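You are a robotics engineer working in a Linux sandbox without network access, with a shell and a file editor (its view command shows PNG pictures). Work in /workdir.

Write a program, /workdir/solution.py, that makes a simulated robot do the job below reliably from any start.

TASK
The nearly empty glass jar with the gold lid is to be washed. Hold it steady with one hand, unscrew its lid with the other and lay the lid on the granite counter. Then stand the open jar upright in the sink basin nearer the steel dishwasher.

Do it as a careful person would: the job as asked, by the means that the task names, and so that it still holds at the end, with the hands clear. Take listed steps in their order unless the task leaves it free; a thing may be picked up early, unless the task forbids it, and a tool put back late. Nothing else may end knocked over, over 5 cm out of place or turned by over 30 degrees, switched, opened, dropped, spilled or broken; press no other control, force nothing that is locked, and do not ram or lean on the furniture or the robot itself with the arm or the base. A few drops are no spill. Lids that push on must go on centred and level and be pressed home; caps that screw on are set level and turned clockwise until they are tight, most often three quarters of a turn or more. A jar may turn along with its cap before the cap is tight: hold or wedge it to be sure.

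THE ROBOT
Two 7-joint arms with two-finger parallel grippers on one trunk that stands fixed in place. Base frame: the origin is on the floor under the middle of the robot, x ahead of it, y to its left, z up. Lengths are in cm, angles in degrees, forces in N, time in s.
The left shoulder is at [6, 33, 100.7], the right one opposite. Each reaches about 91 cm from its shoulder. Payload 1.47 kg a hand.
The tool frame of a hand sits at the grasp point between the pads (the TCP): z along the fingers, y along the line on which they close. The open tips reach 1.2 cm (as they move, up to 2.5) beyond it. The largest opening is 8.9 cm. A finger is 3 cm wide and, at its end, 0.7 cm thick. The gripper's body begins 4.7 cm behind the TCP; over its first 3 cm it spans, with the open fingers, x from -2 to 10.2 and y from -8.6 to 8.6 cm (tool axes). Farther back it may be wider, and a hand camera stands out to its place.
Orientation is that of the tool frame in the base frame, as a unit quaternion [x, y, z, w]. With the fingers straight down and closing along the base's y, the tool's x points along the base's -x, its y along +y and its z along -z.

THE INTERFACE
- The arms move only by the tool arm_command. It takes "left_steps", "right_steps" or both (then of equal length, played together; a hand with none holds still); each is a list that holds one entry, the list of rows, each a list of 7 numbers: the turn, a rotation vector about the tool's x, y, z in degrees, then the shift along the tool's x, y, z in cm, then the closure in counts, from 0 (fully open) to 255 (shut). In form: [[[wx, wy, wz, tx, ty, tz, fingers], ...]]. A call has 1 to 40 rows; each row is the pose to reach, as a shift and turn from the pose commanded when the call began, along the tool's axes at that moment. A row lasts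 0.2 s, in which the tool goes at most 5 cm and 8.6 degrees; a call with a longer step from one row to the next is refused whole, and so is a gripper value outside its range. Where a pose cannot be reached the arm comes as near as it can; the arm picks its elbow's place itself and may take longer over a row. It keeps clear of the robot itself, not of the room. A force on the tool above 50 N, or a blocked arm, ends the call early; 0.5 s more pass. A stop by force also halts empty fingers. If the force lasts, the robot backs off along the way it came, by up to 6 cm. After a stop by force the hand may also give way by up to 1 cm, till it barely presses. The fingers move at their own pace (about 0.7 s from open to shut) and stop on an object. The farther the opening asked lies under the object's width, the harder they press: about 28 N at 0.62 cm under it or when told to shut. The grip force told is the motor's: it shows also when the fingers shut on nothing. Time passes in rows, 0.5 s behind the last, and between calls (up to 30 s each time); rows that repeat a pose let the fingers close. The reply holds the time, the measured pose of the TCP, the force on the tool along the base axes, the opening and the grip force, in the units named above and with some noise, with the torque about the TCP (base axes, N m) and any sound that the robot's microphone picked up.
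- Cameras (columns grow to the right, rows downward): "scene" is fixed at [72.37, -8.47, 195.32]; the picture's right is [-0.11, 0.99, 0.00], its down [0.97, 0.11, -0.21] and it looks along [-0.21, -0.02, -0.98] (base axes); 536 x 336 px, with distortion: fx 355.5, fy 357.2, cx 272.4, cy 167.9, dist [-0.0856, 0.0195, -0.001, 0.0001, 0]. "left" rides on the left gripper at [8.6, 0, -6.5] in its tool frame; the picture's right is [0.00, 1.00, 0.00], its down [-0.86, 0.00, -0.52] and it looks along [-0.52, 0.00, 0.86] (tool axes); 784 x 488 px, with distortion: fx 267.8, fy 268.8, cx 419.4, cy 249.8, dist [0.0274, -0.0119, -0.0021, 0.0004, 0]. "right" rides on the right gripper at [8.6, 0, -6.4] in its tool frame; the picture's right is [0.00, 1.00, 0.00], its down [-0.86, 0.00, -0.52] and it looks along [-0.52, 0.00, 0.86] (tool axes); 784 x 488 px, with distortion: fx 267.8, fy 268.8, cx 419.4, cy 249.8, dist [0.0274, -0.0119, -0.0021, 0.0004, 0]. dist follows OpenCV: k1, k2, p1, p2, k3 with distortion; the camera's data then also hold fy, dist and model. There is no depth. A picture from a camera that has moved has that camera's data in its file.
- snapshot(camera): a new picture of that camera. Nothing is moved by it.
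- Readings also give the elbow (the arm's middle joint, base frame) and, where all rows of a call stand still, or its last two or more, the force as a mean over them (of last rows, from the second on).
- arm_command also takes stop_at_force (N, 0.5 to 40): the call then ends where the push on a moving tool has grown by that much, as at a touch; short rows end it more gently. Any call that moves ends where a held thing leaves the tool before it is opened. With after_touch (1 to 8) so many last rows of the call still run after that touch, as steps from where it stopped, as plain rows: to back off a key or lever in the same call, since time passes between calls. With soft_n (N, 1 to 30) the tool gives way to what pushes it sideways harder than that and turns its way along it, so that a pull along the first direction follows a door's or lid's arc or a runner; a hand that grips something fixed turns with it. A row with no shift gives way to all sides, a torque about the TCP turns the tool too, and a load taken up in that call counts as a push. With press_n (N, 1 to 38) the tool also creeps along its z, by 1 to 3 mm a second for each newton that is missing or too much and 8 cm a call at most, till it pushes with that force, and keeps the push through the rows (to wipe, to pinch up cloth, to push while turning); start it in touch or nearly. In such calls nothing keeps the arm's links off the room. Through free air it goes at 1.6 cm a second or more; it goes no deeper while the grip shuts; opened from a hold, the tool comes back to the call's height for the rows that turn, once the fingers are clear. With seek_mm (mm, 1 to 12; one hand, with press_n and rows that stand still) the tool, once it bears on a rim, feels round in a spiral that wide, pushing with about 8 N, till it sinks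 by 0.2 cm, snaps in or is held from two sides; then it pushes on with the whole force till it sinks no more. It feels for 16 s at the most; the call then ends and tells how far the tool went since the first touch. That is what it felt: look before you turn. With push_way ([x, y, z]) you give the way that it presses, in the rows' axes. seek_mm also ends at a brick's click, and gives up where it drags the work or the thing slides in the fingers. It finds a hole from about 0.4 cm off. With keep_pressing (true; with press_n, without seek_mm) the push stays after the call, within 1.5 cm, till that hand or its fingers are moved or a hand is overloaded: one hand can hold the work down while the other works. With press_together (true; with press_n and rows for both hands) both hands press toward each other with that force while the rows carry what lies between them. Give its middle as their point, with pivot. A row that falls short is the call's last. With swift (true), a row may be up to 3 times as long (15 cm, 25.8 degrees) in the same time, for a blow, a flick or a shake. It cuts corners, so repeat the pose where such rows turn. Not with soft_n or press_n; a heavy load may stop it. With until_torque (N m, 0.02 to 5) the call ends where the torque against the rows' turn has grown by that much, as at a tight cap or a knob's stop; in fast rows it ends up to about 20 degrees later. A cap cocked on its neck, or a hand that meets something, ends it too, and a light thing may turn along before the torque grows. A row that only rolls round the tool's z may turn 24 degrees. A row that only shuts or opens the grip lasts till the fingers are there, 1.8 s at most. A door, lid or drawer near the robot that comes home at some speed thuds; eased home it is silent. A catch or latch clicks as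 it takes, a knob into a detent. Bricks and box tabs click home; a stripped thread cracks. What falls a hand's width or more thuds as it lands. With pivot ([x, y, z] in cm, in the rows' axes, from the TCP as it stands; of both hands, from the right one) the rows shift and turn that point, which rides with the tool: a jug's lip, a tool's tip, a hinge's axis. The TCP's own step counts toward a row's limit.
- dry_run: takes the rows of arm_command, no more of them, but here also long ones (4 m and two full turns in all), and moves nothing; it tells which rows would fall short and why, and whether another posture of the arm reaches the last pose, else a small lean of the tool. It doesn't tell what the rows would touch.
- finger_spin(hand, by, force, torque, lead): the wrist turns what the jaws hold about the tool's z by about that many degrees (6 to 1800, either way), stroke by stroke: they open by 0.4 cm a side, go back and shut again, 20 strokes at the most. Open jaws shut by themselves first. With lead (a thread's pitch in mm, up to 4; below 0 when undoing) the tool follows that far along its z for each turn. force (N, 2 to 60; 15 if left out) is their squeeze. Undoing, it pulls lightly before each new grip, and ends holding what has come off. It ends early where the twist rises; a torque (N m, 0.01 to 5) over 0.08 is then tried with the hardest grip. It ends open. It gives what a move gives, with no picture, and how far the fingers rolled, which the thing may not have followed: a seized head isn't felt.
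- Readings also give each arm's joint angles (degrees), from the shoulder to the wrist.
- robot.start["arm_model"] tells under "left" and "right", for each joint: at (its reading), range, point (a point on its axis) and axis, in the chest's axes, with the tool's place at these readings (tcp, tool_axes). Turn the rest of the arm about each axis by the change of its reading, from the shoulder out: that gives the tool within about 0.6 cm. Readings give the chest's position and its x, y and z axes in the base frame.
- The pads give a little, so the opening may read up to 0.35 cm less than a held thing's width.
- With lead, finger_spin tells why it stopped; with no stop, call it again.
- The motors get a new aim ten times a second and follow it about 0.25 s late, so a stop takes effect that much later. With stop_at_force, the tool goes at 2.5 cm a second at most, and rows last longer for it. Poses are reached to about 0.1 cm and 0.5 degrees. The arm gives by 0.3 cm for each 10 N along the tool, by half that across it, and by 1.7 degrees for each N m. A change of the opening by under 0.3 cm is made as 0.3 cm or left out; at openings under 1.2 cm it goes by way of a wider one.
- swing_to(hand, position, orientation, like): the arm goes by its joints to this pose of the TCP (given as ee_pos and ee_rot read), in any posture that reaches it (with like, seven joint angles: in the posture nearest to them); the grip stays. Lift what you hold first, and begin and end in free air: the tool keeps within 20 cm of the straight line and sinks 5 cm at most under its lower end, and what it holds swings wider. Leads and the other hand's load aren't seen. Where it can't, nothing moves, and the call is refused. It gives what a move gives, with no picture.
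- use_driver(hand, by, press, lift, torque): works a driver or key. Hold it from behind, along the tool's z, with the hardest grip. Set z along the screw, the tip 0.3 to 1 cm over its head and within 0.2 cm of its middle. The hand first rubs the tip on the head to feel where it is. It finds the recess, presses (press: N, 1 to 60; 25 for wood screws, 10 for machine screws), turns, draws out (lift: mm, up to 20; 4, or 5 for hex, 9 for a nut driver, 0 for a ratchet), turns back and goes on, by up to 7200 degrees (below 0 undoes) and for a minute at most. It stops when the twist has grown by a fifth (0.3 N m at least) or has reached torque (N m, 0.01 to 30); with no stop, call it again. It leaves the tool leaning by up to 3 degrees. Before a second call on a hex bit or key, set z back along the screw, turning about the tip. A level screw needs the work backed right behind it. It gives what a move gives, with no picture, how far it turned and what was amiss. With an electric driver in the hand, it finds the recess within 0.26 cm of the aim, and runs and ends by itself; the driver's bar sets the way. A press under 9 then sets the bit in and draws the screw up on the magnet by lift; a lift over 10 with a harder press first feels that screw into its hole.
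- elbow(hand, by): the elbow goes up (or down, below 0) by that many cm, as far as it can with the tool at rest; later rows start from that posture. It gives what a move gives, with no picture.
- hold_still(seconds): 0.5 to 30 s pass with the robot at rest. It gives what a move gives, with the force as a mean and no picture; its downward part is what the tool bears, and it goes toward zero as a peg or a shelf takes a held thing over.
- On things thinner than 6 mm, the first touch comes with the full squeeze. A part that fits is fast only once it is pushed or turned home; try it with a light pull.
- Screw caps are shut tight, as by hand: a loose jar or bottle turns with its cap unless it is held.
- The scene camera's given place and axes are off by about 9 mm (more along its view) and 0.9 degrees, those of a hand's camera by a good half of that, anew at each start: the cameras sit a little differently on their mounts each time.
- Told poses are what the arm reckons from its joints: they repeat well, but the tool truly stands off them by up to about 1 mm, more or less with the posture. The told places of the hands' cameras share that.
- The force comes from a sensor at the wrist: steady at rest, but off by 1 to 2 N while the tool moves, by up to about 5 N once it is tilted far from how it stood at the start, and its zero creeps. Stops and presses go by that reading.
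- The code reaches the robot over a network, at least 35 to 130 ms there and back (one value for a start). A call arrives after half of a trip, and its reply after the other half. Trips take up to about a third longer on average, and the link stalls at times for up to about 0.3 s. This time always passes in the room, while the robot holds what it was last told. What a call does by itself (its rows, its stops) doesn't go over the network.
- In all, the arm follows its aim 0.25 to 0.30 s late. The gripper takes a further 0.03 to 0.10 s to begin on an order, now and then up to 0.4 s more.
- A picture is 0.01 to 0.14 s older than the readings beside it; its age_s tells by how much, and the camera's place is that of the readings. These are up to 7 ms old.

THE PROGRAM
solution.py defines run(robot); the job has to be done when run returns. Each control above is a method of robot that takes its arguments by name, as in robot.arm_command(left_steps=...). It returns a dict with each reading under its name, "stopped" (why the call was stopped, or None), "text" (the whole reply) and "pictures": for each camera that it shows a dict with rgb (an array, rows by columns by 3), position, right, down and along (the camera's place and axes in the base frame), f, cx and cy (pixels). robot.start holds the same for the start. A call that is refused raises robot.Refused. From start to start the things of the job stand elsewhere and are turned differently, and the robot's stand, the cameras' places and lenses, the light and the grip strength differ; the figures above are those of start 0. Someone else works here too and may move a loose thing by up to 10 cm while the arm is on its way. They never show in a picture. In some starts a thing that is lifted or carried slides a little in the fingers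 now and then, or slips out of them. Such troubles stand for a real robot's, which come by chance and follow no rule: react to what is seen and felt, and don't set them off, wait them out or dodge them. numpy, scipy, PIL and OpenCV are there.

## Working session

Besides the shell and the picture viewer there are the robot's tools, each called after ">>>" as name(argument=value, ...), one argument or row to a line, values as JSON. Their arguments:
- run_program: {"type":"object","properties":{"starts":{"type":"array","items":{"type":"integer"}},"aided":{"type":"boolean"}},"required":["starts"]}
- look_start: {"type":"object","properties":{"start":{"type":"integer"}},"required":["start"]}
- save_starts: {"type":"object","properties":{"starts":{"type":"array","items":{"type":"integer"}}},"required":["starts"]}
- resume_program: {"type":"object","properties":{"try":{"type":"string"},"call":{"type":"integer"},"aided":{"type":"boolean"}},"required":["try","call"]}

Start 0 reads:
time: 0.0
left_ee_pos: [38.49, 7.02, 121.64]
left_ee_rot: [0.001, 1.0, 0.0, 0.001]
left_force: [0.0, 0.0, 0.0]
left_moment: [0.0, 0.0, 0.0]
left_opening: 8.87
left_gripper_force: 0.1
left_joint angles: [34.4, -5.0, 4.0, 80.7, 0.3, 104.2, -141.7]
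left_elbow: [8.01, 31.21, 130.27]
right_ee_pos: [31.35, -23.5, 126.07]
right_ee_rot: [0.0, 1.0, 0.001, 0.001]
right_force: [0.0, 0.0, 0.0]
right_moment: [0.0, 0.0, 0.0]
right_opening: 8.87
right_gripper_force: 0.0
right_joint angles: [69.2, -31.9, -24.9, 90.8, -14.6, 117.7, -139.2]
right_elbow: [4.0, -44.51, 128.1]
chest position: [0.01, 0.01, 100.69]
chest axes: [[1.0, 0.0, 0.0], [0.0, 1.0, 0.0], [0.0, 0.0, 1.0]]
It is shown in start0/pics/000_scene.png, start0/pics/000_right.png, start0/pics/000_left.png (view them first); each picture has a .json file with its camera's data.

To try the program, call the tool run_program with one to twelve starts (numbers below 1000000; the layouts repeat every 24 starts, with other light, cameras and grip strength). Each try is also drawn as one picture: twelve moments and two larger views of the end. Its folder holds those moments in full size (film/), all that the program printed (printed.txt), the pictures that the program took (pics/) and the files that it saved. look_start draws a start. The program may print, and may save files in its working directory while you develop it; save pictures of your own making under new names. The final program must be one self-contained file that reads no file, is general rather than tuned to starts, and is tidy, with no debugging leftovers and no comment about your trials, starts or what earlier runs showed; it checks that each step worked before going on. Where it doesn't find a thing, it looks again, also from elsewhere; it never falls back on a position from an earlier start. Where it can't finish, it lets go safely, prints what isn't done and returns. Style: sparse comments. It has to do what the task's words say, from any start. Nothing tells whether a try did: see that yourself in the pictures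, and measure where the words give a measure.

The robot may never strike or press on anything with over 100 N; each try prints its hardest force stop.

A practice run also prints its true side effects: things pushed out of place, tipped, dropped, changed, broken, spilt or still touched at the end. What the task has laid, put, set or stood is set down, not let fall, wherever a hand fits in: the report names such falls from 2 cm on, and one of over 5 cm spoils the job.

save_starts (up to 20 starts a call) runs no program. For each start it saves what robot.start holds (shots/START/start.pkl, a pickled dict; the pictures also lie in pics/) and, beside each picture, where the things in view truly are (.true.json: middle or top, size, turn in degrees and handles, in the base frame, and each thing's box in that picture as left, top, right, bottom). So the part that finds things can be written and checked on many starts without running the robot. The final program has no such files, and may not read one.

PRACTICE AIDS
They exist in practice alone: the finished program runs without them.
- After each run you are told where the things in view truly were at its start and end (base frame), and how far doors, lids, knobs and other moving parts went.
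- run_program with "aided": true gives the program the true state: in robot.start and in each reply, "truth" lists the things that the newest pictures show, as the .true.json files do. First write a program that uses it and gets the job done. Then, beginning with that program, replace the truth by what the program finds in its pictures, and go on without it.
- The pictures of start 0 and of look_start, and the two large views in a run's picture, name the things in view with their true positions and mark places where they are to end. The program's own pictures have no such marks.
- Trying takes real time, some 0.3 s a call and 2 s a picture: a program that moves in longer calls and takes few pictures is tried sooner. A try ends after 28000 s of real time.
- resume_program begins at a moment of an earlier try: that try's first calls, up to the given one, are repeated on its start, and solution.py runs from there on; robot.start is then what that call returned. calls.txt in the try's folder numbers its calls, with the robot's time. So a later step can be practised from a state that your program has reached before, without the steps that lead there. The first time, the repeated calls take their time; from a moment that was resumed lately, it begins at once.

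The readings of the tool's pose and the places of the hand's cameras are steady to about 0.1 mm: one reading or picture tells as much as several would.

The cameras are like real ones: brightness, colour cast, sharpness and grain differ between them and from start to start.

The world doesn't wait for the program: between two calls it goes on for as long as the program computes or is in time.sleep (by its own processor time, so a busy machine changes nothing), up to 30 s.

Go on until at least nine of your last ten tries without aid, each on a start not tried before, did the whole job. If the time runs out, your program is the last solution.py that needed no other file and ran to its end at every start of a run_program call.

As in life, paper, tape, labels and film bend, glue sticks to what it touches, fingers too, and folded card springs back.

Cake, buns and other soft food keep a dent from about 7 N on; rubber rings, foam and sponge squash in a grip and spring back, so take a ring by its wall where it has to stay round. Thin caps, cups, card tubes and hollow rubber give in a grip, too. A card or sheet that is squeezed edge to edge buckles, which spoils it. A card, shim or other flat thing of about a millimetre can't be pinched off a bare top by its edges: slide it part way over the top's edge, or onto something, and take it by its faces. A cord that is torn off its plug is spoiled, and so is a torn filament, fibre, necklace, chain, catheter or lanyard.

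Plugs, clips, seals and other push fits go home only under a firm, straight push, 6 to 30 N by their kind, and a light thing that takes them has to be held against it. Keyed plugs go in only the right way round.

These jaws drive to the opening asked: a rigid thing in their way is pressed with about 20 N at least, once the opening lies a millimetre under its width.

```bash
cd /workdir; ls -laR . | head -50; cat start0/pics/*.json; python3 -c "import cv2, scipy, numpy; print(cv2.__version__, scipy.__version__, numpy.__version__)"; nproc; free -g
```

```text
.:
total 16
drwxr-xr-x  4 agent agent 4096 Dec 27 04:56 .
drwxr-xr-x 22 root  root  4096 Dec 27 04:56 ..
drwxr-xr-x  2 agent agent 4096 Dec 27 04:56 pics
drwxr-xr-x  3 agent agent 4096 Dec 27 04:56 start0

./pics:
total 8
drwxr-xr-x 2 agent agent 4096 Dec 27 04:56 .
drwxr-xr-x 4 agent agent 4096 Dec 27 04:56 ..

./start0:
total 12
drwxr-xr-x 3 agent agent 4096 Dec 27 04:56 .
drwxr-xr-x 4 agent agent 4096 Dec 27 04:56 ..
drwxr-xr-x 2 agent agent 4096 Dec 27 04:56 pics

./start0/pics:
total 1500
drwxr-xr-x 2 agent agent   4096 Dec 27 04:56 .
drwxr-xr-x 3 agent agent   4096 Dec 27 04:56 ..
-rw-r--r-- 1 agent agent    272 Jan  1  1970 000_left.json
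-rw-r--r-- 1 agent agent 514460 Jan  1  1970 000_left.png
-rw-r--r-- 1 agent agent    273 Jan  1  1970 000_right.json
-rw-r--r-- 1 agent agent 679754 Jan  1  1970 000_right.png
-rw-r--r-- 1 agent agent    274 Jan  1  1970 000_scene.json
-rw-r--r-- 1 agent agent 318548 Jan  1  1970 000_scene.png
{"position": [29.81, 6.96, 127.98], "right": [0.0011, 1.0, 0.0003], "down": [0.8551, -0.0011, 0.5185], "along": [0.5185, -0.0003, -0.8551], "f": 267.8, "cx": 419.4, "cy": 249.8, "fy": 268.8, "dist": [0.0274, -0.0119, -0.0021, 0.0004, 0], "model": "radial", "age_s": 0.023}{"position": [22.75, -23.53, 132.36], "right": [0.0004, 1.0, 0.0015], "down": [0.8551, -0.0011, 0.5185], "along": [0.5185, 0.0011, -0.8551], "f": 267.8, "cx": 419.4, "cy": 249.8, "fy": 268.8, "dist": [0.0274, -0.0119, -0.0021, 0.0004, 0], "model": "radial", "age_s": 0.043}{"position": [72.37, -8.47, 195.32], "right": [-0.1118, 0.9937, 0.0], "down": [0.9715, 0.1093, -0.2104], "along": [-0.2091, -0.0235, -0.9776], "f": 355.5, "cx": 272.4, "cy": 167.9, "fy": 357.2, "dist": [-0.0856, 0.0195, -0.001, 0.0001, 0], "model": "radial", "age_s": 0.125}4.12.0 1.16.1 2.3.5
2
               total        used        free      shared  buff/cache   available
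Mem:               3           0           3           0           0           3
Swap:              0           0           0
```

View /workdir/start0/pics/000_scene.png

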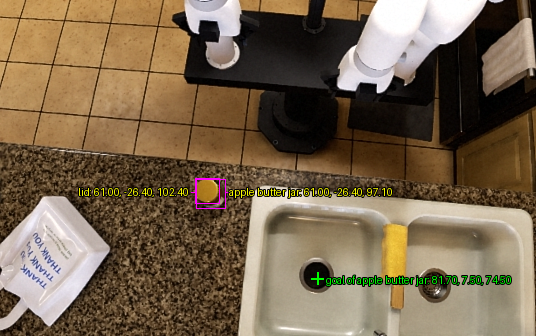

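View /workdir/start0/pics/000_left.png

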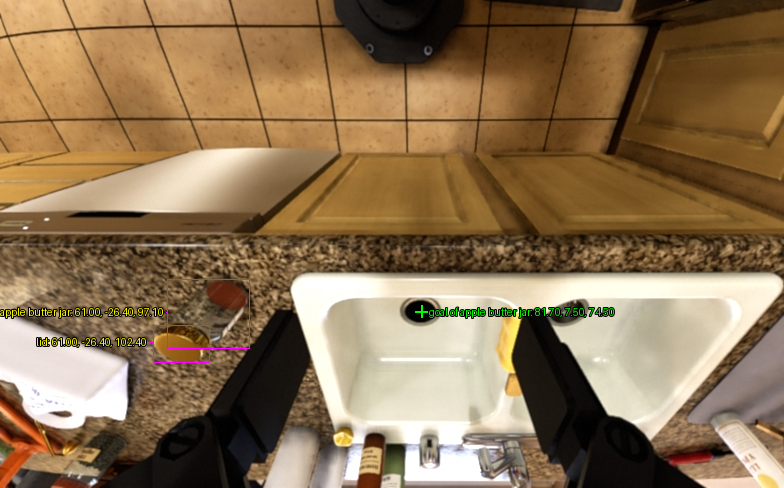

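View /workdir/start0/pics/000_right.png

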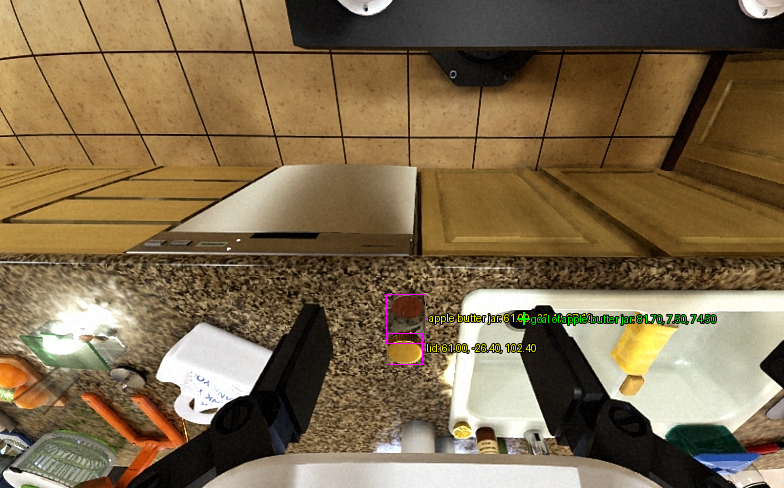

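>>> save_starts(
  starts=[0,1,2,3,4,5,6,7,8,9,10,11,12,13,14,15,16,17,18,19],
)

```text
shots/0: start.pkl, pics/000_scene.true.json, pics/000_right.true.json, pics/000_left.true.json
shots/1: start.pkl, pics/000_scene.true.json, pics/000_right.true.json, pics/000_left.true.json
shots/2: start.pkl, pics/000_scene.true.json, pics/000_right.true.json, pics/000_left.true.json
shots/3: start.pkl, pics/000_scene.true.json, pics/000_right.true.json, pics/000_left.true.json
shots/4: start.pkl, pics/000_scene.true.json, pics/000_right.true.json, pics/000_left.true.json
shots/5: start.pkl, pics/000_scene.true.json, pics/000_right.true.json, pics/000_left.true.json
shots/6: start.pkl, pics/000_scene.true.json, pics/000_right.true.json, pics/000_left.true.json
shots/7: start.pkl, pics/000_scene.true.json, pics/000_right.true.json, pics/000_left.true.json
shots/8: start.pkl, pics/000_scene.true.json, pics/000_right.true.json, pics/000_left.true.json
shots/9: start.pkl, pics/000_scene.true.json, pics/000_right.true.json, pics/000_left.true.json
shots/10: start.pkl, pics/000_scene.true.json, pics/000_right.true.json, pics/000_left.true.json
shots/11: start.pkl, pics/000_scene.true.json, pics/000_right.true.json, pics/000_left.true.json
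shots/12: start.pkl, pics/000_scene.true.json, pics/000_right.true.json, pics/000_left.true.json
shots/13: start.pkl, pics/000_scene.true.json, pics/000_right.true.json, pics/000_left.true.json
shots/14: start.pkl, pics/000_scene.true.json, pics/000_right.true.json, pics/000_left.true.json
shots/15: start.pkl, pics/000_scene.true.json, pics/000_right.true.json, pics/000_left.true.json
shots/16: start.pkl, pics/000_scene.true.json, pics/000_right.true.json, pics/000_left.true.json
shots/17: start.pkl, pics/000_scene.true.json, pics/000_right.true.json, pics/000_left.true.json
shots/18: start.pkl, pics/000_scene.true.json, pics/000_right.true.json, pics/000_left.true.json
shots/19: start.pkl, pics/000_scene.true.json, pics/000_right.true.json, pics/000_left.true.json
```

>>> save_starts(
  starts=[20,21,22,23],
)

```text
shots/20: start.pkl, pics/000_scene.true.json, pics/000_right.true.json, pics/000_left.true.json
shots/21: start.pkl, pics/000_scene.true.json, pics/000_right.true.json, pics/000_left.true.json
shots/22: start.pkl, pics/000_scene.true.json, pics/000_right.true.json, pics/000_left.true.json
shots/23: start.pkl, pics/000_scene.true.json, pics/000_right.true.json, pics/000_left.true.json
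```

```bash
cd /workdir; ls -R shots/0; for c in scene left right; do cat shots/0/pics/000_$c.true.json; echo; done; python3 -c "
import pickle, pprint
s=pickle.load(open('shots/0/start.pkl','rb'))
for k,v in s.items():
    if k=='pictures':
        for c,p in v.items():
            print(c,{a:(b if a!='rgb' else (b.shape,b.dtype)) for a,b in p.items()})
    else: print(k, repr(v))
"
```

```text
shots/0:
pics
start.pkl

shots/0/pics:
000_left.json
000_left.png
000_left.true.json
000_right.json
000_right.png
000_right.true.json
000_scene.json
000_scene.png
000_scene.true.json
{"time_s": 0.0, "things": [{"name": "apple butter jar", "centre": [61.0, -26.4, 97.1], "size": [7.2, 7.2, 11.3], "yaw": 103.0, "tilt": 0, "foot_top_z": [91.5, 102.8], "box": [196, 179, 225, 208]}, {"name": "disposer sink", "top": [81.7, 7.5, 74.5], "size": [35.0, 30.4], "yaw": 0.0}, {"name": "lid", "centre": [61.0, -26.4, 102.4], "size": [6.1, 6.1, 1.5], "yaw": 103.0, "tilt": 0, "foot_top_z": [101.6, 103.1], "box": [195, 178, 219, 203]}]}
{"time_s": 0.0, "things": [{"name": "apple butter jar", "centre": [61.0, -26.4, 97.1], "size": [7.2, 7.2, 11.3], "yaw": 103.0, "tilt": 0, "foot_top_z": [91.5, 102.8], "box": [167, 279, 249, 348]}, {"name": "disposer sink", "top": [81.7, 7.5, 74.5], "size": [35.0, 30.4], "yaw": 0.0}, {"name": "lid", "centre": [61.0, -26.4, 102.4], "size": [6.1, 6.1, 1.5], "yaw": 103.0, "tilt": 0, "foot_top_z": [101.6, 103.1], "box": [153, 325, 209, 362]}]}
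{"time_s": 0.0, "things": [{"name": "apple butter jar", "centre": [61.0, -26.4, 97.1], "size": [7.2, 7.2, 11.3], "yaw": 103.0, "tilt": 0, "foot_top_z": [91.5, 102.8], "box": [386, 294, 425, 343]}, {"name": "disposer sink", "top": [81.7, 7.5, 74.5], "size": [35.0, 30.4], "yaw": 0.0}, {"name": "lid", "centre": [61.0, -26.4, 102.4], "size": [6.1, 6.1, 1.5], "yaw": 103.0, "tilt": 0, "foot_top_z": [101.6, 103.1], "box": [387, 333, 422, 364]}]}
stopped None
text 'time: 0.0\nleft_ee_pos: [38.49, 7.02, 121.64]\nleft_ee_rot: [0.001, 1.0, 0.0, 0.001]\nleft_force: [0.0, 0.0, 0.0]\nleft_moment: [0.0, 0.0, 0.0]\nleft_opening: 8.87\nleft_gripper_force: 0.1\nleft_joint angles: [34.4, -5.0, 4.0, 80.7, 0.3, 104.2, -141.7]\nleft_elbow: [8.01, 31.21, 130.27]\nright_ee_pos: [31.35, -23.5, 126.07]\nright_ee_rot: [0.0, 1.0, 0.001, 0.001]\nright_force: [0.0, 0.0, 0.0]\nright_moment: [0.0, 0.0, 0.0]\nright_opening: 8.87\nright_gripper_force: 0.0\nright_joint angles: [69.2, -31.9, -24.9, 90.8, -14.6, 117.7, -139.2]\nright_elbow: [4.0, -44.51, 128.1]\nchest position: [0.01, 0.01, 100.69]\nchest axes: [[1.0, 0.0, 0.0], [0.0, 1.0, 0.0], [0.0, 0.0, 1.0]]'
time 0.0
left_ee_pos [38.49, 7.02, 121.64]
left_ee_rot [0.001, 1.0, 0.0, 0.001]
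left_force [0.0, 0.0, 0.0]
left_moment [0.0, 0.0, 0.0]
left_opening 8.87
left_gripper_force 0.1
left_joint angles [34.4, -5.0, 4.0, 80.7, 0.3, 104.2, -141.7]
left_elbow [8.01, 31.21, 130.27]
right_ee_pos [31.35, -23.5, 126.07]
right_ee_rot [0.0, 1.0, 0.001, 0.001]
right_force [0.0, 0.0, 0.0]
right_moment [0.0, 0.0, 0.0]
right_opening 8.87
right_gripper_force 0.0
right_joint angles [69.2, -31.9, -24.9, 90.8, -14.6, 117.7, -139.2]
right_elbow [4.0, -44.51, 128.1]
chest position [0.01, 0.01, 100.69]
chest axes [[1.0, 0.0, 0.0], [0.0, 1.0, 0.0], [0.0, 0.0, 1.0]]
scene {'position': array([ 72.37,  -8.47, 195.32]), 'right': array([-0.1118,  0.9937,  0.    ]), 'down': array([ 0.9715,  0.1093, -0.2104]), 'along': array([-0.2091, -0.0235, -0.9776]), 'f': 355.5, 'cx': 272.4, 'cy': 167.9, 'fy': 357.2, 'dist': array([-0.0856,  0.0195, -0.001 ,  0.0001,  0.    ]), 'model': 'radial', 'age_s': 0.125, 'rgb': ((336, 536, 3), dtype('uint8'))}
right {'position': array([ 22.75, -23.53, 132.36]), 'right': array([4.0e-04, 1.0e+00, 1.5e-03]), 'down': array([ 0.8551, -0.0011,  0.5185]), 'along': array([ 0.5185,  0.0011, -0.8551]), 'f': 267.8, 'cx': 419.4, 'cy': 249.8, 'fy': 268.8, 'dist': array([ 0.0274, -0.0119, -0.0021,  0.0004,  0.    ]), 'model': 'radial', 'age_s': 0.043, 'rgb': ((488, 784, 3), dtype('uint8'))}
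left {'position': array([ 29.81,   6.96, 127.98]), 'right': array([1.1e-03, 1.0e+00, 3.0e-04]), 'down': array([ 0.8551, -0.0011,  0.5185]), 'along': array([ 5.185e-01, -3.000e-04, -8.551e-01]), 'f': 267.8, 'cx': 419.4, 'cy': 249.8, 'fy': 268.8, 'dist': array([ 0.0274, -0.0119, -0.0021,  0.0004,  0.    ]), 'model': 'radial', 'age_s': 0.023, 'rgb': ((488, 784, 3), dtype('uint8'))}
arm_model {'left': {'at': [34.38, -4.96, 3.95, 80.66, 0.3, 104.23, -141.67], 'range': [[-175.0, 175.0], [-116.0, 118.0], [-175.0, 175.0], [-3.0, 181.0], [-175.0, 175.0], [-95.0, 178.0], [-175.0, 175.0]], 'point': [[6.0, 33.0, 0.0], [6.0, 33.0, 0.0], [3.91, 34.43, 29.19], [8.01, 31.18, 29.64], [32.5, 11.72, 45.6], [32.5, 11.72, 45.6], [38.47, 7.0, 35.91]], 'axis': [[0.0, 0.0, -1.0], [0.5647, 0.8253, 0.0], [0.0713, -0.0488, -0.9963], [0.62, 0.7846, 0.006], [-0.7594, 0.602, -0.2467], [0.621, 0.7838, 0.0009], [-0.0013, -0.0001, 1.0]], 'slides': [False, False, False, False, False, False, False], 'tcp': [38.49, 7.0, 20.93], 'tool_axes': [[-1.0, 0.0011, -0.0013], [0.0011, 1.0, 0.0001], [0.0013, 0.0001, -1.0]]}, 'right': {'at': [69.17, -31.91, -24.91, 90.84, -14.58, 117.72, -139.24], 'range': [[-175.0, 175.0], [-116.0, 118.0], [-175.0, 175.0], [-3.0, 181.0], [-175.0, 175.0], [-95.0, 178.0], [-175.0, 175.0]], 'point': [[6.0, -33.0, 0.0], [6.0, -33.0, 0.0], [0.49, -47.48, 24.87], [4.0, -44.48, 27.39], [25.57, -28.48, 50.01], [25.57, -28.48, 50.01], [31.34, -23.51, 40.33]], 'axis': [[0.0, 0.0, 1.0], [-0.9347, 0.3555, 0.0], [-0.1879, -0.4941, 0.8489], [-0.7206, 0.6566, 0.2227], [0.6701, 0.577, 0.4669], [-0.6525, 0.7578, 0.0], [0.0014, 0.0013, -1.0]], 'slides': [False, False, False, False, False, False, False], 'tcp': [31.36, -23.49, 25.35], 'tool_axes': [[-1.0, 0.0004, -0.0014], [0.0004, 1.0, 0.0013], [0.0014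, 0.0013, -1.0]]}}
```

```bash
cd /workdir; mkdir -p dev; cat > dev/summ.py <<'E'
import pickle, json, numpy as np, cv2, glob, sys
ims=[]
for i in range(24):
    s=pickle.load(open(f'shots/{i}/start.pkl','rb'))
    T={}
    for c in ['scene','left','right']:
        for t in json.load(open(f'shots/{i}/pics/000_{c}.true.json'))['things']:
            T[t['name']]=t
    j=T['apple butter jar'];k=T['disposer sink'];l=T['lid']
    print(i,j['centre'],j['size'],j['foot_top_z'],l['size'],l['foot_top_z'],'|',k['top'],k['size'],k['yaw'],'|',s['left_ee_pos'],s['right_ee_pos'],s['chest position'],s['pictures']['scene']['position'], [n for n in T if n not in('apple butter jar','disposer sink','lid')])
    ims.append(s['pictures']['scene']['rgb'][:,:,::-1].copy())
    cv2.putText(ims[-1],str(i),(5,25),0,0.9,(0,255,0),2)
for h in range(2):
    cv2.imwrite(f'dev/scenes{h}.png',np.vstack([np.hstack(ims[h*12+r*3:h*12+r*3+3]) for r in range(4)]))
E
python3 dev/summ.py
```

```text
0 [61.0, -26.4, 97.1] [7.2, 7.2, 11.3] [91.5, 102.8] [6.1, 6.1, 1.5] [101.6, 103.1] | [81.7, 7.5, 74.5] [35.0, 30.4] 0.0 | [38.49, 7.02, 121.64] [31.35, -23.5, 126.07] [0.01, 0.01, 100.69] [ 72.37  -8.47 195.32] []
1 [68.9, -22.5, 97.1] [7.2, 7.2, 11.3] [91.5, 102.8] [6.1, 6.1, 1.5] [101.6, 103.1] | [81.7, 12.5, 74.5] [35.0, 30.4] 0.0 | [38.1, 8.98, 117.6] [35.08, -17.46, 126.2] [-0.01, -0.0, 100.69] [ 88.09  -8.15 191.89] []Traceback (most recent call last):
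  File "/workdir/dev/summ.py", line 9, in <module>
    j=T['apple butter jar'];k=T['disposer sink'];l=T['lid']
                                                   ~^^^^^^^
KeyError: 'lid'
```

```bash
cd /workdir; sed -i "s/j=T\['apple butter jar'\];k=T\['disposer sink'\];l=T\['lid'\]/import collections; E=collections.defaultdict(lambda:None); j=T.get('apple butter jar',E);k=T.get('disposer sink',E);l=T.get('lid',E)/" dev/summ.py; python3 dev/summ.py
```

```text
0 [61.0, -26.4, 97.1] [7.2, 7.2, 11.3] [91.5, 102.8] [6.1, 6.1, 1.5] [101.6, 103.1] | [81.7, 7.5, 74.5] [35.0, 30.4] 0.0 | [38.49, 7.02, 121.64] [31.35, -23.5, 126.07] [0.01, 0.01, 100.69] [ 72.37  -8.47 195.32] []
1 [68.9, -22.5, 97.1] [7.2, 7.2, 11.3] [91.5, 102.8] [6.1, 6.1, 1.5] [101.6, 103.1] | [81.7, 12.5, 74.5] [35.0, 30.4] 0.0 | [38.1, 8.98, 117.6] [35.08, -17.46, 126.2] [-0.01, -0.0, 100.69] [ 88.09  -8.15 191.89] []
2 [72.5, -35.4, 97.1] [7.2, 7.2, 11.3] [91.5, 102.8] None None | [81.7, 12.5, 74.5] [35.0, 30.4] 0.0 | [31.8, 4.06, 113.91] [30.34, -24.78, 118.01] [-0.01, -0.0, 100.69] [ 92.09 -12.74 196.2 ] []
3 [69.9, -35.9, 97.1] [7.2, 7.2, 11.3] [91.5, 102.8] [6.1, 6.1, 1.5] [101.6, 103.1] | [81.7, 12.5, 74.5] [35.0, 30.4] 0.0 | [31.26, 7.11, 125.53] [30.39, -24.66, 119.51] [-0.01, 0.01, 100.7] [ 83.61  -6.45 198.57] []
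4 [67.5, -25.0, 97.1] [7.2, 7.2, 11.3] [91.5, 102.8] [6.1, 6.1, 1.5] [101.6, 103.1] | [81.7, 12.5, 74.5] [35.0, 30.4] 0.0 | [37.45, 11.27, 119.64] [34.4, -18.62, 125.87] [0.0, -0.01, 100.7] [ 82.26  -4.01 193.2 ] []
5 [65.4, -27.8, 97.1] [7.2, 7.2, 11.3] [91.5, 102.8] None None | [81.7, 17.5, 74.5] [35.0, 30.4] 0.0 | [38.24, 8.39, 120.29] [23.61, -56.52, 123.79] [-0.01, 0.0, 100.72] [ 84.98 -22.56 206.05] []
6 [74.6, -31.9, 97.1] [7.2, 7.2, 11.3] [91.5, 102.8] None None | [81.7, 12.5, 74.5] [35.0, 30.4] 0.0 | [31.84, 3.58, 113.88] [29.84, -25.44, 120.56] [-0.02, 0.0, 100.7] [ 74.18 -18.38 197.78] []
7 [60.7, -21.9, 97.1] [7.2, 7.2, 11.3] [91.5, 102.8] [6.1, 6.1, 1.5] [101.6, 103.1] | [81.7, 17.5, 74.5] [35.0, 30.4] 0.0 | [37.52, 11.13, 117.77] [34.71, -18.18, 125.51] [-0.0, -0.01, 100.69] [ 89.19  -6.4  193.24] []
8 [69.9, -38.4, 97.1] [7.2, 7.2, 11.3] [91.5, 102.8] None None | [81.7, 17.5, 74.5] [35.0, 30.4] 0.0 | [31.19, 7.29, 125.69] [28.48, -26.92, 122.27] [0.0, -0.0, 100.68] [ 70.5  -19.38 202.12] []
9 [70.6, -20.9, 97.1] [7.2, 7.2, 11.3] [91.5, 102.8] [6.1, 6.1, 1.5] [101.6, 103.1] | [81.7, 12.5, 74.5] [35.0, 30.4] 0.0 | [31.22, 7.24, 123.51] [34.02, -19.35, 118.2] [0.01, -0.01, 100.71] [ 85.15 -13.52 192.48] []
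10 [72.3, -24.7, 97.1] [7.2, 7.2, 11.3] [91.5, 102.8] [6.1, 6.1, 1.5] [101.6, 103.1] | [81.7, 17.5, 74.5] [35.0, 30.4] 0.0 | [37.79, 10.25, 119.68] [34.61, -18.37, 117.06] [-0.0, -0.0, 100.71] [ 93.39 -21.27 190.44] []
11 [82.5, -14.0, 97.1] [7.2, 7.2, 11.3] [91.5, 102.8] None None | [81.7, 17.5, 74.5] [35.0, 30.4] 0.0 | [37.49, 11.25, 118.44] [36.11, -14.9, 119.23] [0.01, 0.0, 100.71] [ 88.16 -13.82 188.82] []
12 [72.4, -42.8, 97.1] [7.2, 7.2, 11.3] [91.5, 102.8] None None | [81.7, 12.5, 74.5] [35.0, 30.4] 0.0 | [31.93, 2.16, 113.86] [25.51, -68.02, 122.0] [0.0, -0.01, 100.69] [ 77.88 -19.1  209.85] []
13 [62.3, -36.9, 97.1] [7.2, 7.2, 11.3] [91.5, 102.8] None None | [81.7, 7.5, 74.5] [35.0, 30.4] 0.0 | [38.71, 6.18, 119.7] [25.57, -67.92, 119.06] [-0.0, -0.01, 100.71] [ 77.84 -15.77 207.82] []
14 [74.3, -25.0, 97.1] [7.2, 7.2, 11.3] [91.5, 102.8] [6.1, 6.1, 1.5] [101.6, 103.1] | [81.7, 7.5, 74.5] [35.0, 30.4] 0.0 | [37.8, 10.15, 121.15] [32.31, -22.16, 116.58] [0.0, 0.0, 100.69] [ 74.75  -6.03 194.34] []
15 [68.2, -25.7, 97.1] [7.2, 7.2, 11.3] [91.5, 102.8] [6.1, 6.1, 1.5] [101.6, 103.1] | [81.7, 12.5, 74.5] [35.0, 30.4] 0.0 | [31.1, 7.85, 125.66] [32.88, -21.25, 123.49] [0.01, -0.01, 100.7] [ 87.24   4.32 194.26] []
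16 [71.7, -30.6, 97.1] [7.2, 7.2, 11.3] [91.5, 102.8] None None | [81.7, 7.5, 74.5] [35.0, 30.4] 0.0 | [38.59, 6.87, 120.25] [29.78, -25.47, 119.45] [0.01, 0.0, 100.71] [ 50.87  19.73 192.87] []
17 [85.4, -24.4, 97.1] [7.2, 7.2, 11.3] [91.5, 102.8] None None | [81.7, 7.5, 74.5] [35.0, 30.4] 0.0 | [38.29, 8.11, 117.33] [34.8, -17.91, 116.38] [0.01, -0.01, 100.7] [ 79.51  14.85 191.55] []
18 [68.8, -27.0, 97.1] [7.2, 7.2, 11.3] [91.5, 102.8] [6.1, 6.1, 1.5] [101.6, 103.1] | [81.7, 12.5, 74.5] [35.0, 30.4] 0.0 | [37.43, 11.54, 122.7] [31.8, -22.9, 126.61] [0.01, 0.01, 100.7] [100.45   5.64 190.37] []
19 [87.8, -25.2, 97.1] [7.2, 7.2, 11.3] [91.5, 102.8] None None | [81.7, 17.5, 74.5] [35.0, 30.4] 0.0 | [38.47, 7.47, 118.03] [34.06, -19.33, 125.59] [0.01, 0.0, 100.68] [ 67.79 -32.85 191.06] []
20 [84.3, -25.9, 97.1] [7.2, 7.2, 11.3] [91.5, 102.8] None None | [81.7, 17.5, 74.5] [35.0, 30.4] 0.0 | [38.65, 6.58, 119.7] [33.9, -19.62, 125.11] [0.01, -0.0, 100.7] [102.29   4.32 190.85] []
21 [90.4, -25.7, 97.1] [7.2, 7.2, 11.3] [91.5, 102.8] None None | [81.7, 12.5, 74.5] [35.0, 30.4] 0.0 | [38.03, 9.35, 116.65] [32.61, -21.67, 120.75] [-0.0, 0.01, 100.69] [ 66.71  21.67 193.59] []
22 [80.1, -28.5, 97.1] [7.2, 7.2, 11.3] [91.5, 102.8] None None | [81.7, 7.5, 74.5] [35.0, 30.4] 0.0 | [31.4, 6.27, 126.21] [30.3, -24.88, 123.36] [-0.0, -0.01, 100.69] [ 68.97  20.4  193.17] []
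23 [73.6, -25.2, 97.1] [7.2, 7.2, 11.3] [91.5, 102.8] [6.1, 6.1, 1.5] [101.6, 103.1] | [81.7, 17.5, 74.5] [35.0, 30.4] 0.0 | [37.03, 12.67, 117.44] [33.02, -21.09, 116.2] [0.01, 0.0, 100.68] [ 90.96 -11.51 193.17] []
```

View /workdir/dev/scenes0.png

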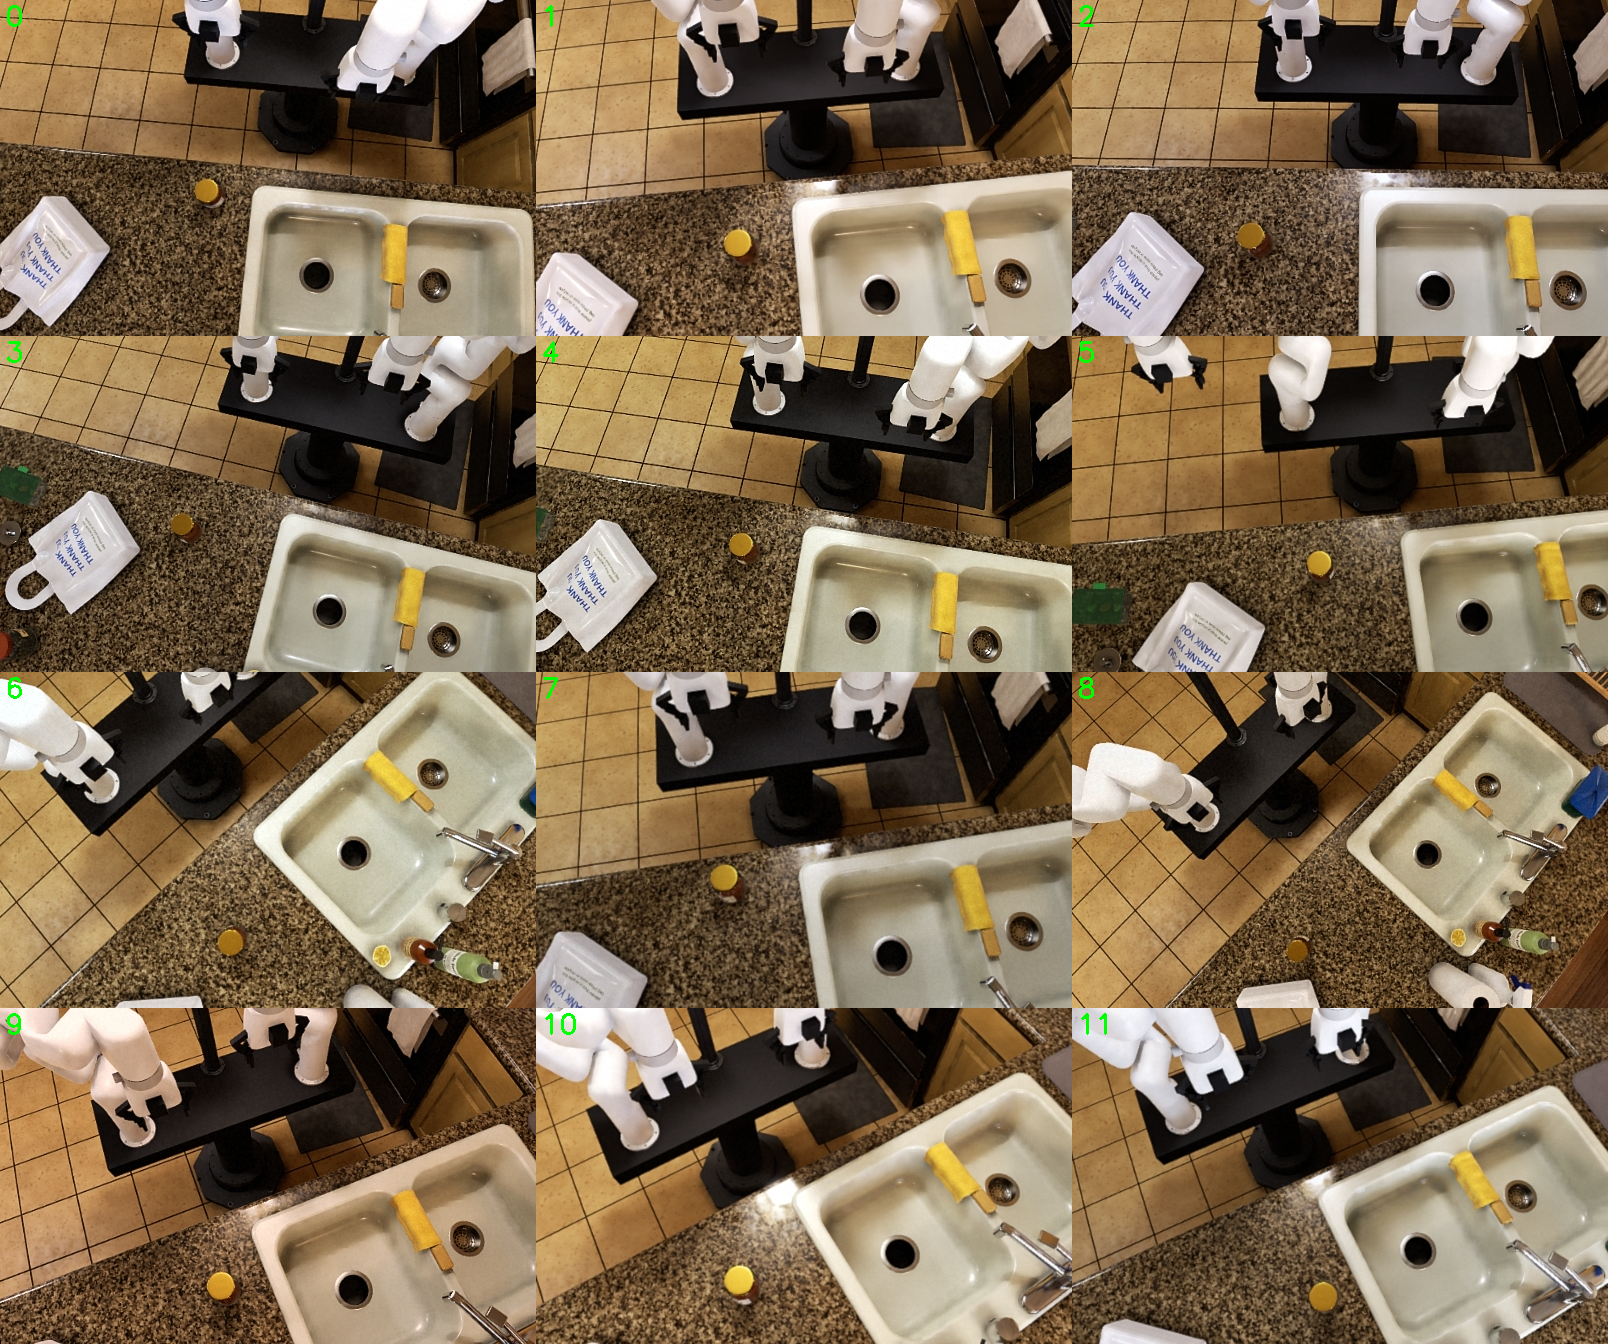

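View /workdir/dev/scenes1.png

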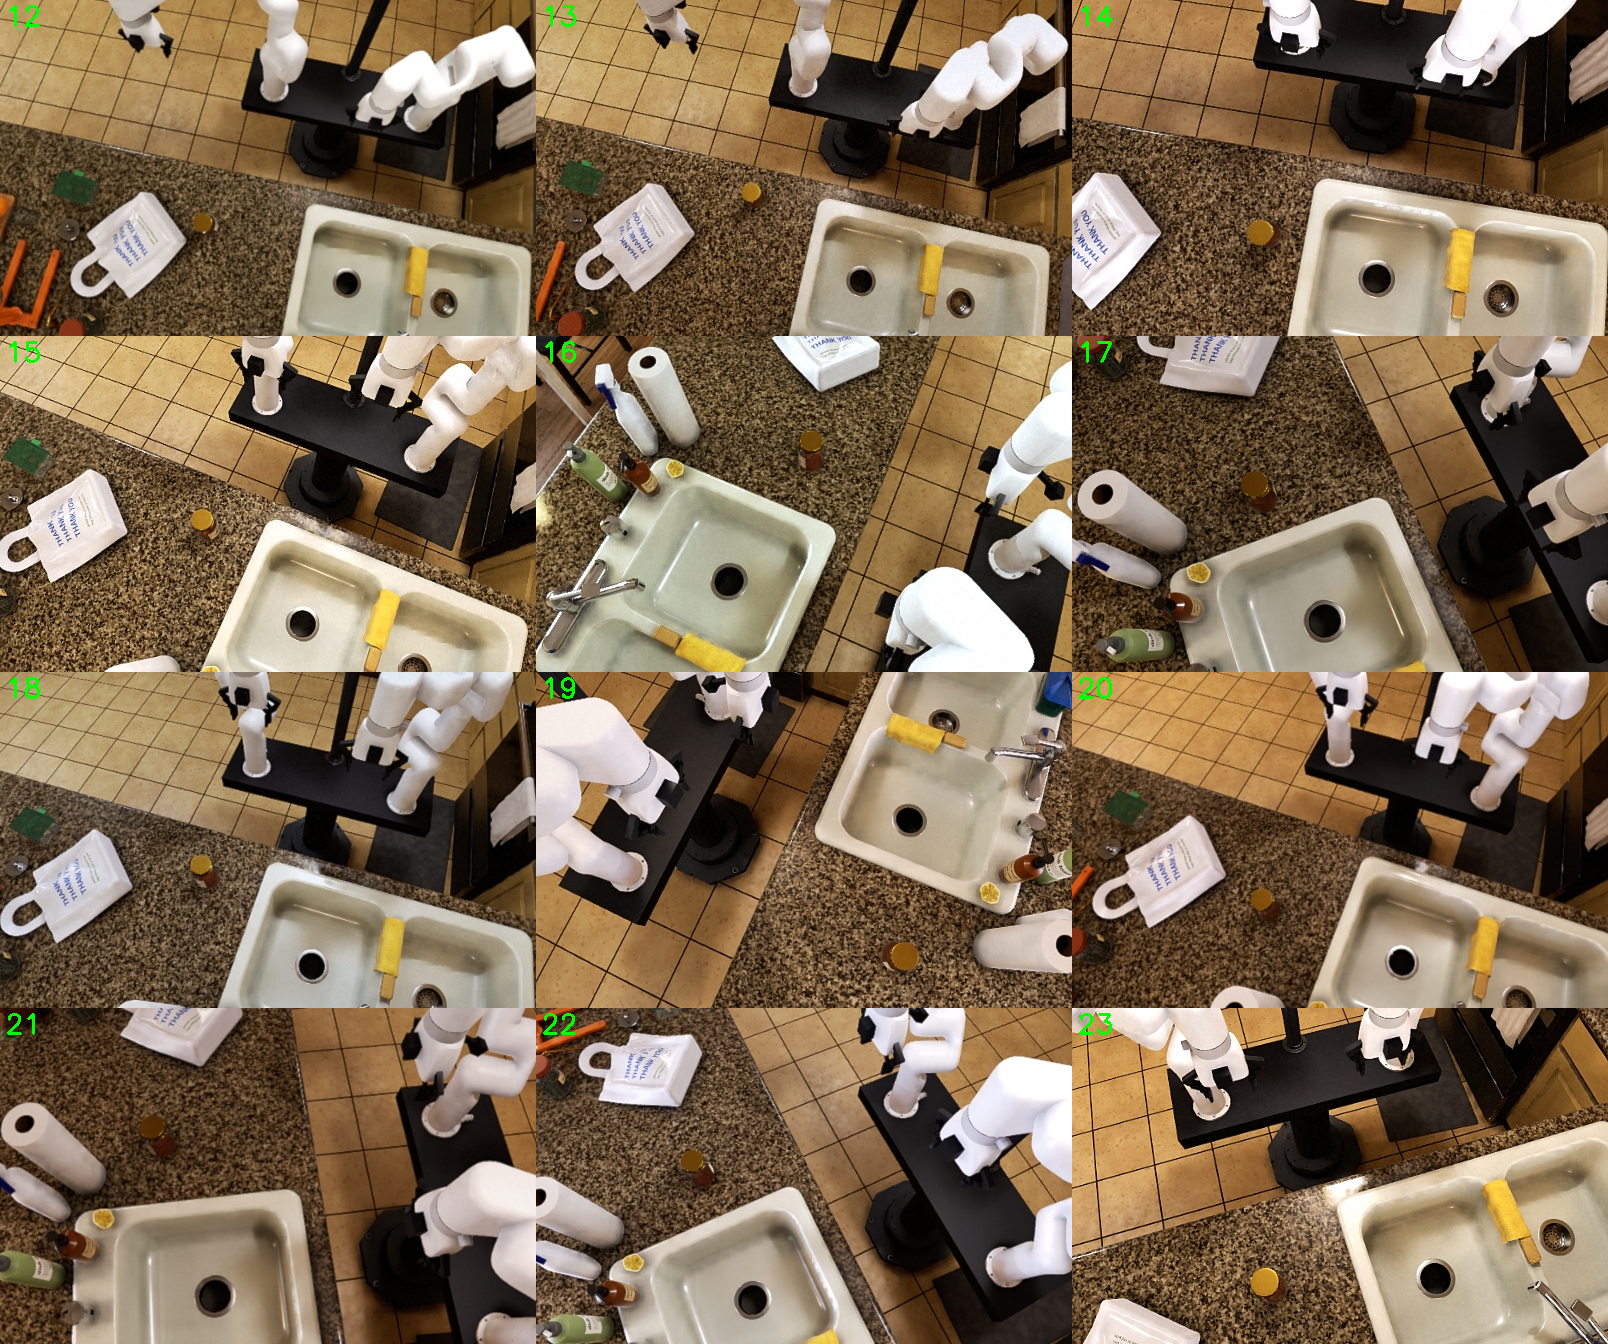

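```bash
cd /workdir; cat > dev/ortho.py <<'E'
import pickle, json, numpy as np, cv2, sys
def project(p,P):
    R=np.array([p['right'],p['down'],p['along']]);Q=(P-np.array(p['position']))@R.T
    z=Q[...,2];x=Q[...,0]/z;y=Q[...,1]/z
    k1,k2,p1,p2,k3=p['dist'];r2=x*x+y*y
    d=1+k1*r2+k2*r2**2+k3*r2**3
    u=p['f']*(x*d+2*p1*x*y+p2*(r2+2*x*x))+p['cx'];v=p['fy']*(y*d+p1*(r2+2*y*y)+2*p2*x*y)+p['cy']
    bad=(z<=0)|(r2>3.6)
    return np.where(bad,-1e4,u),np.where(bad,-1e4,v)
def ortho(p,z,x0=45,x1=120,y0=-75,y1=75,s=6):
    X,Y=np.meshgrid(np.arange(x0,x1,1/s),np.arange(y0,y1,1/s),indexing='ij')
    u,v=project(p,np.stack([X,Y,np.full_like(X,z)],-1))
    im=cv2.remap(p['rgb'],u.astype('f4'),v.astype('f4'),cv2.INTER_CUBIC)[:,:,::-1].copy()
    for x in range(int(np.ceil(x0/10))*10,x1,10):
        cv2.line(im,(0,int((x-x0)*s)),(im.shape[1],int((x-x0)*s)),(255,255,0),1);cv2.putText(im,str(x),(0,int((x-x0)*s)),0,.4,(0,255,0))
    for y in range(int(np.ceil(y0/10))*10,y1,10):
        cv2.line(im,(int((y-y0)*s),0),(int((y-y0)*s),im.shape[0]),(255,255,0),1);cv2.putText(im,str(y),(int((y-y0)*s),10),0,.4,(0,255,0))
    return im
if __name__=='__main__':
    a=pickle.load(open('shots/16/start.pkl','rb'));b=pickle.load(open('shots/0/start.pkl','rb'))
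    cv2.imwrite('dev/o.png',np.vstack([ortho(a['pictures']['scene'],91.5,s=7),ortho(b['pictures']['left'],91.5,s=7)]))
E
python3 dev/ortho.py
```

```text
(no output)
```

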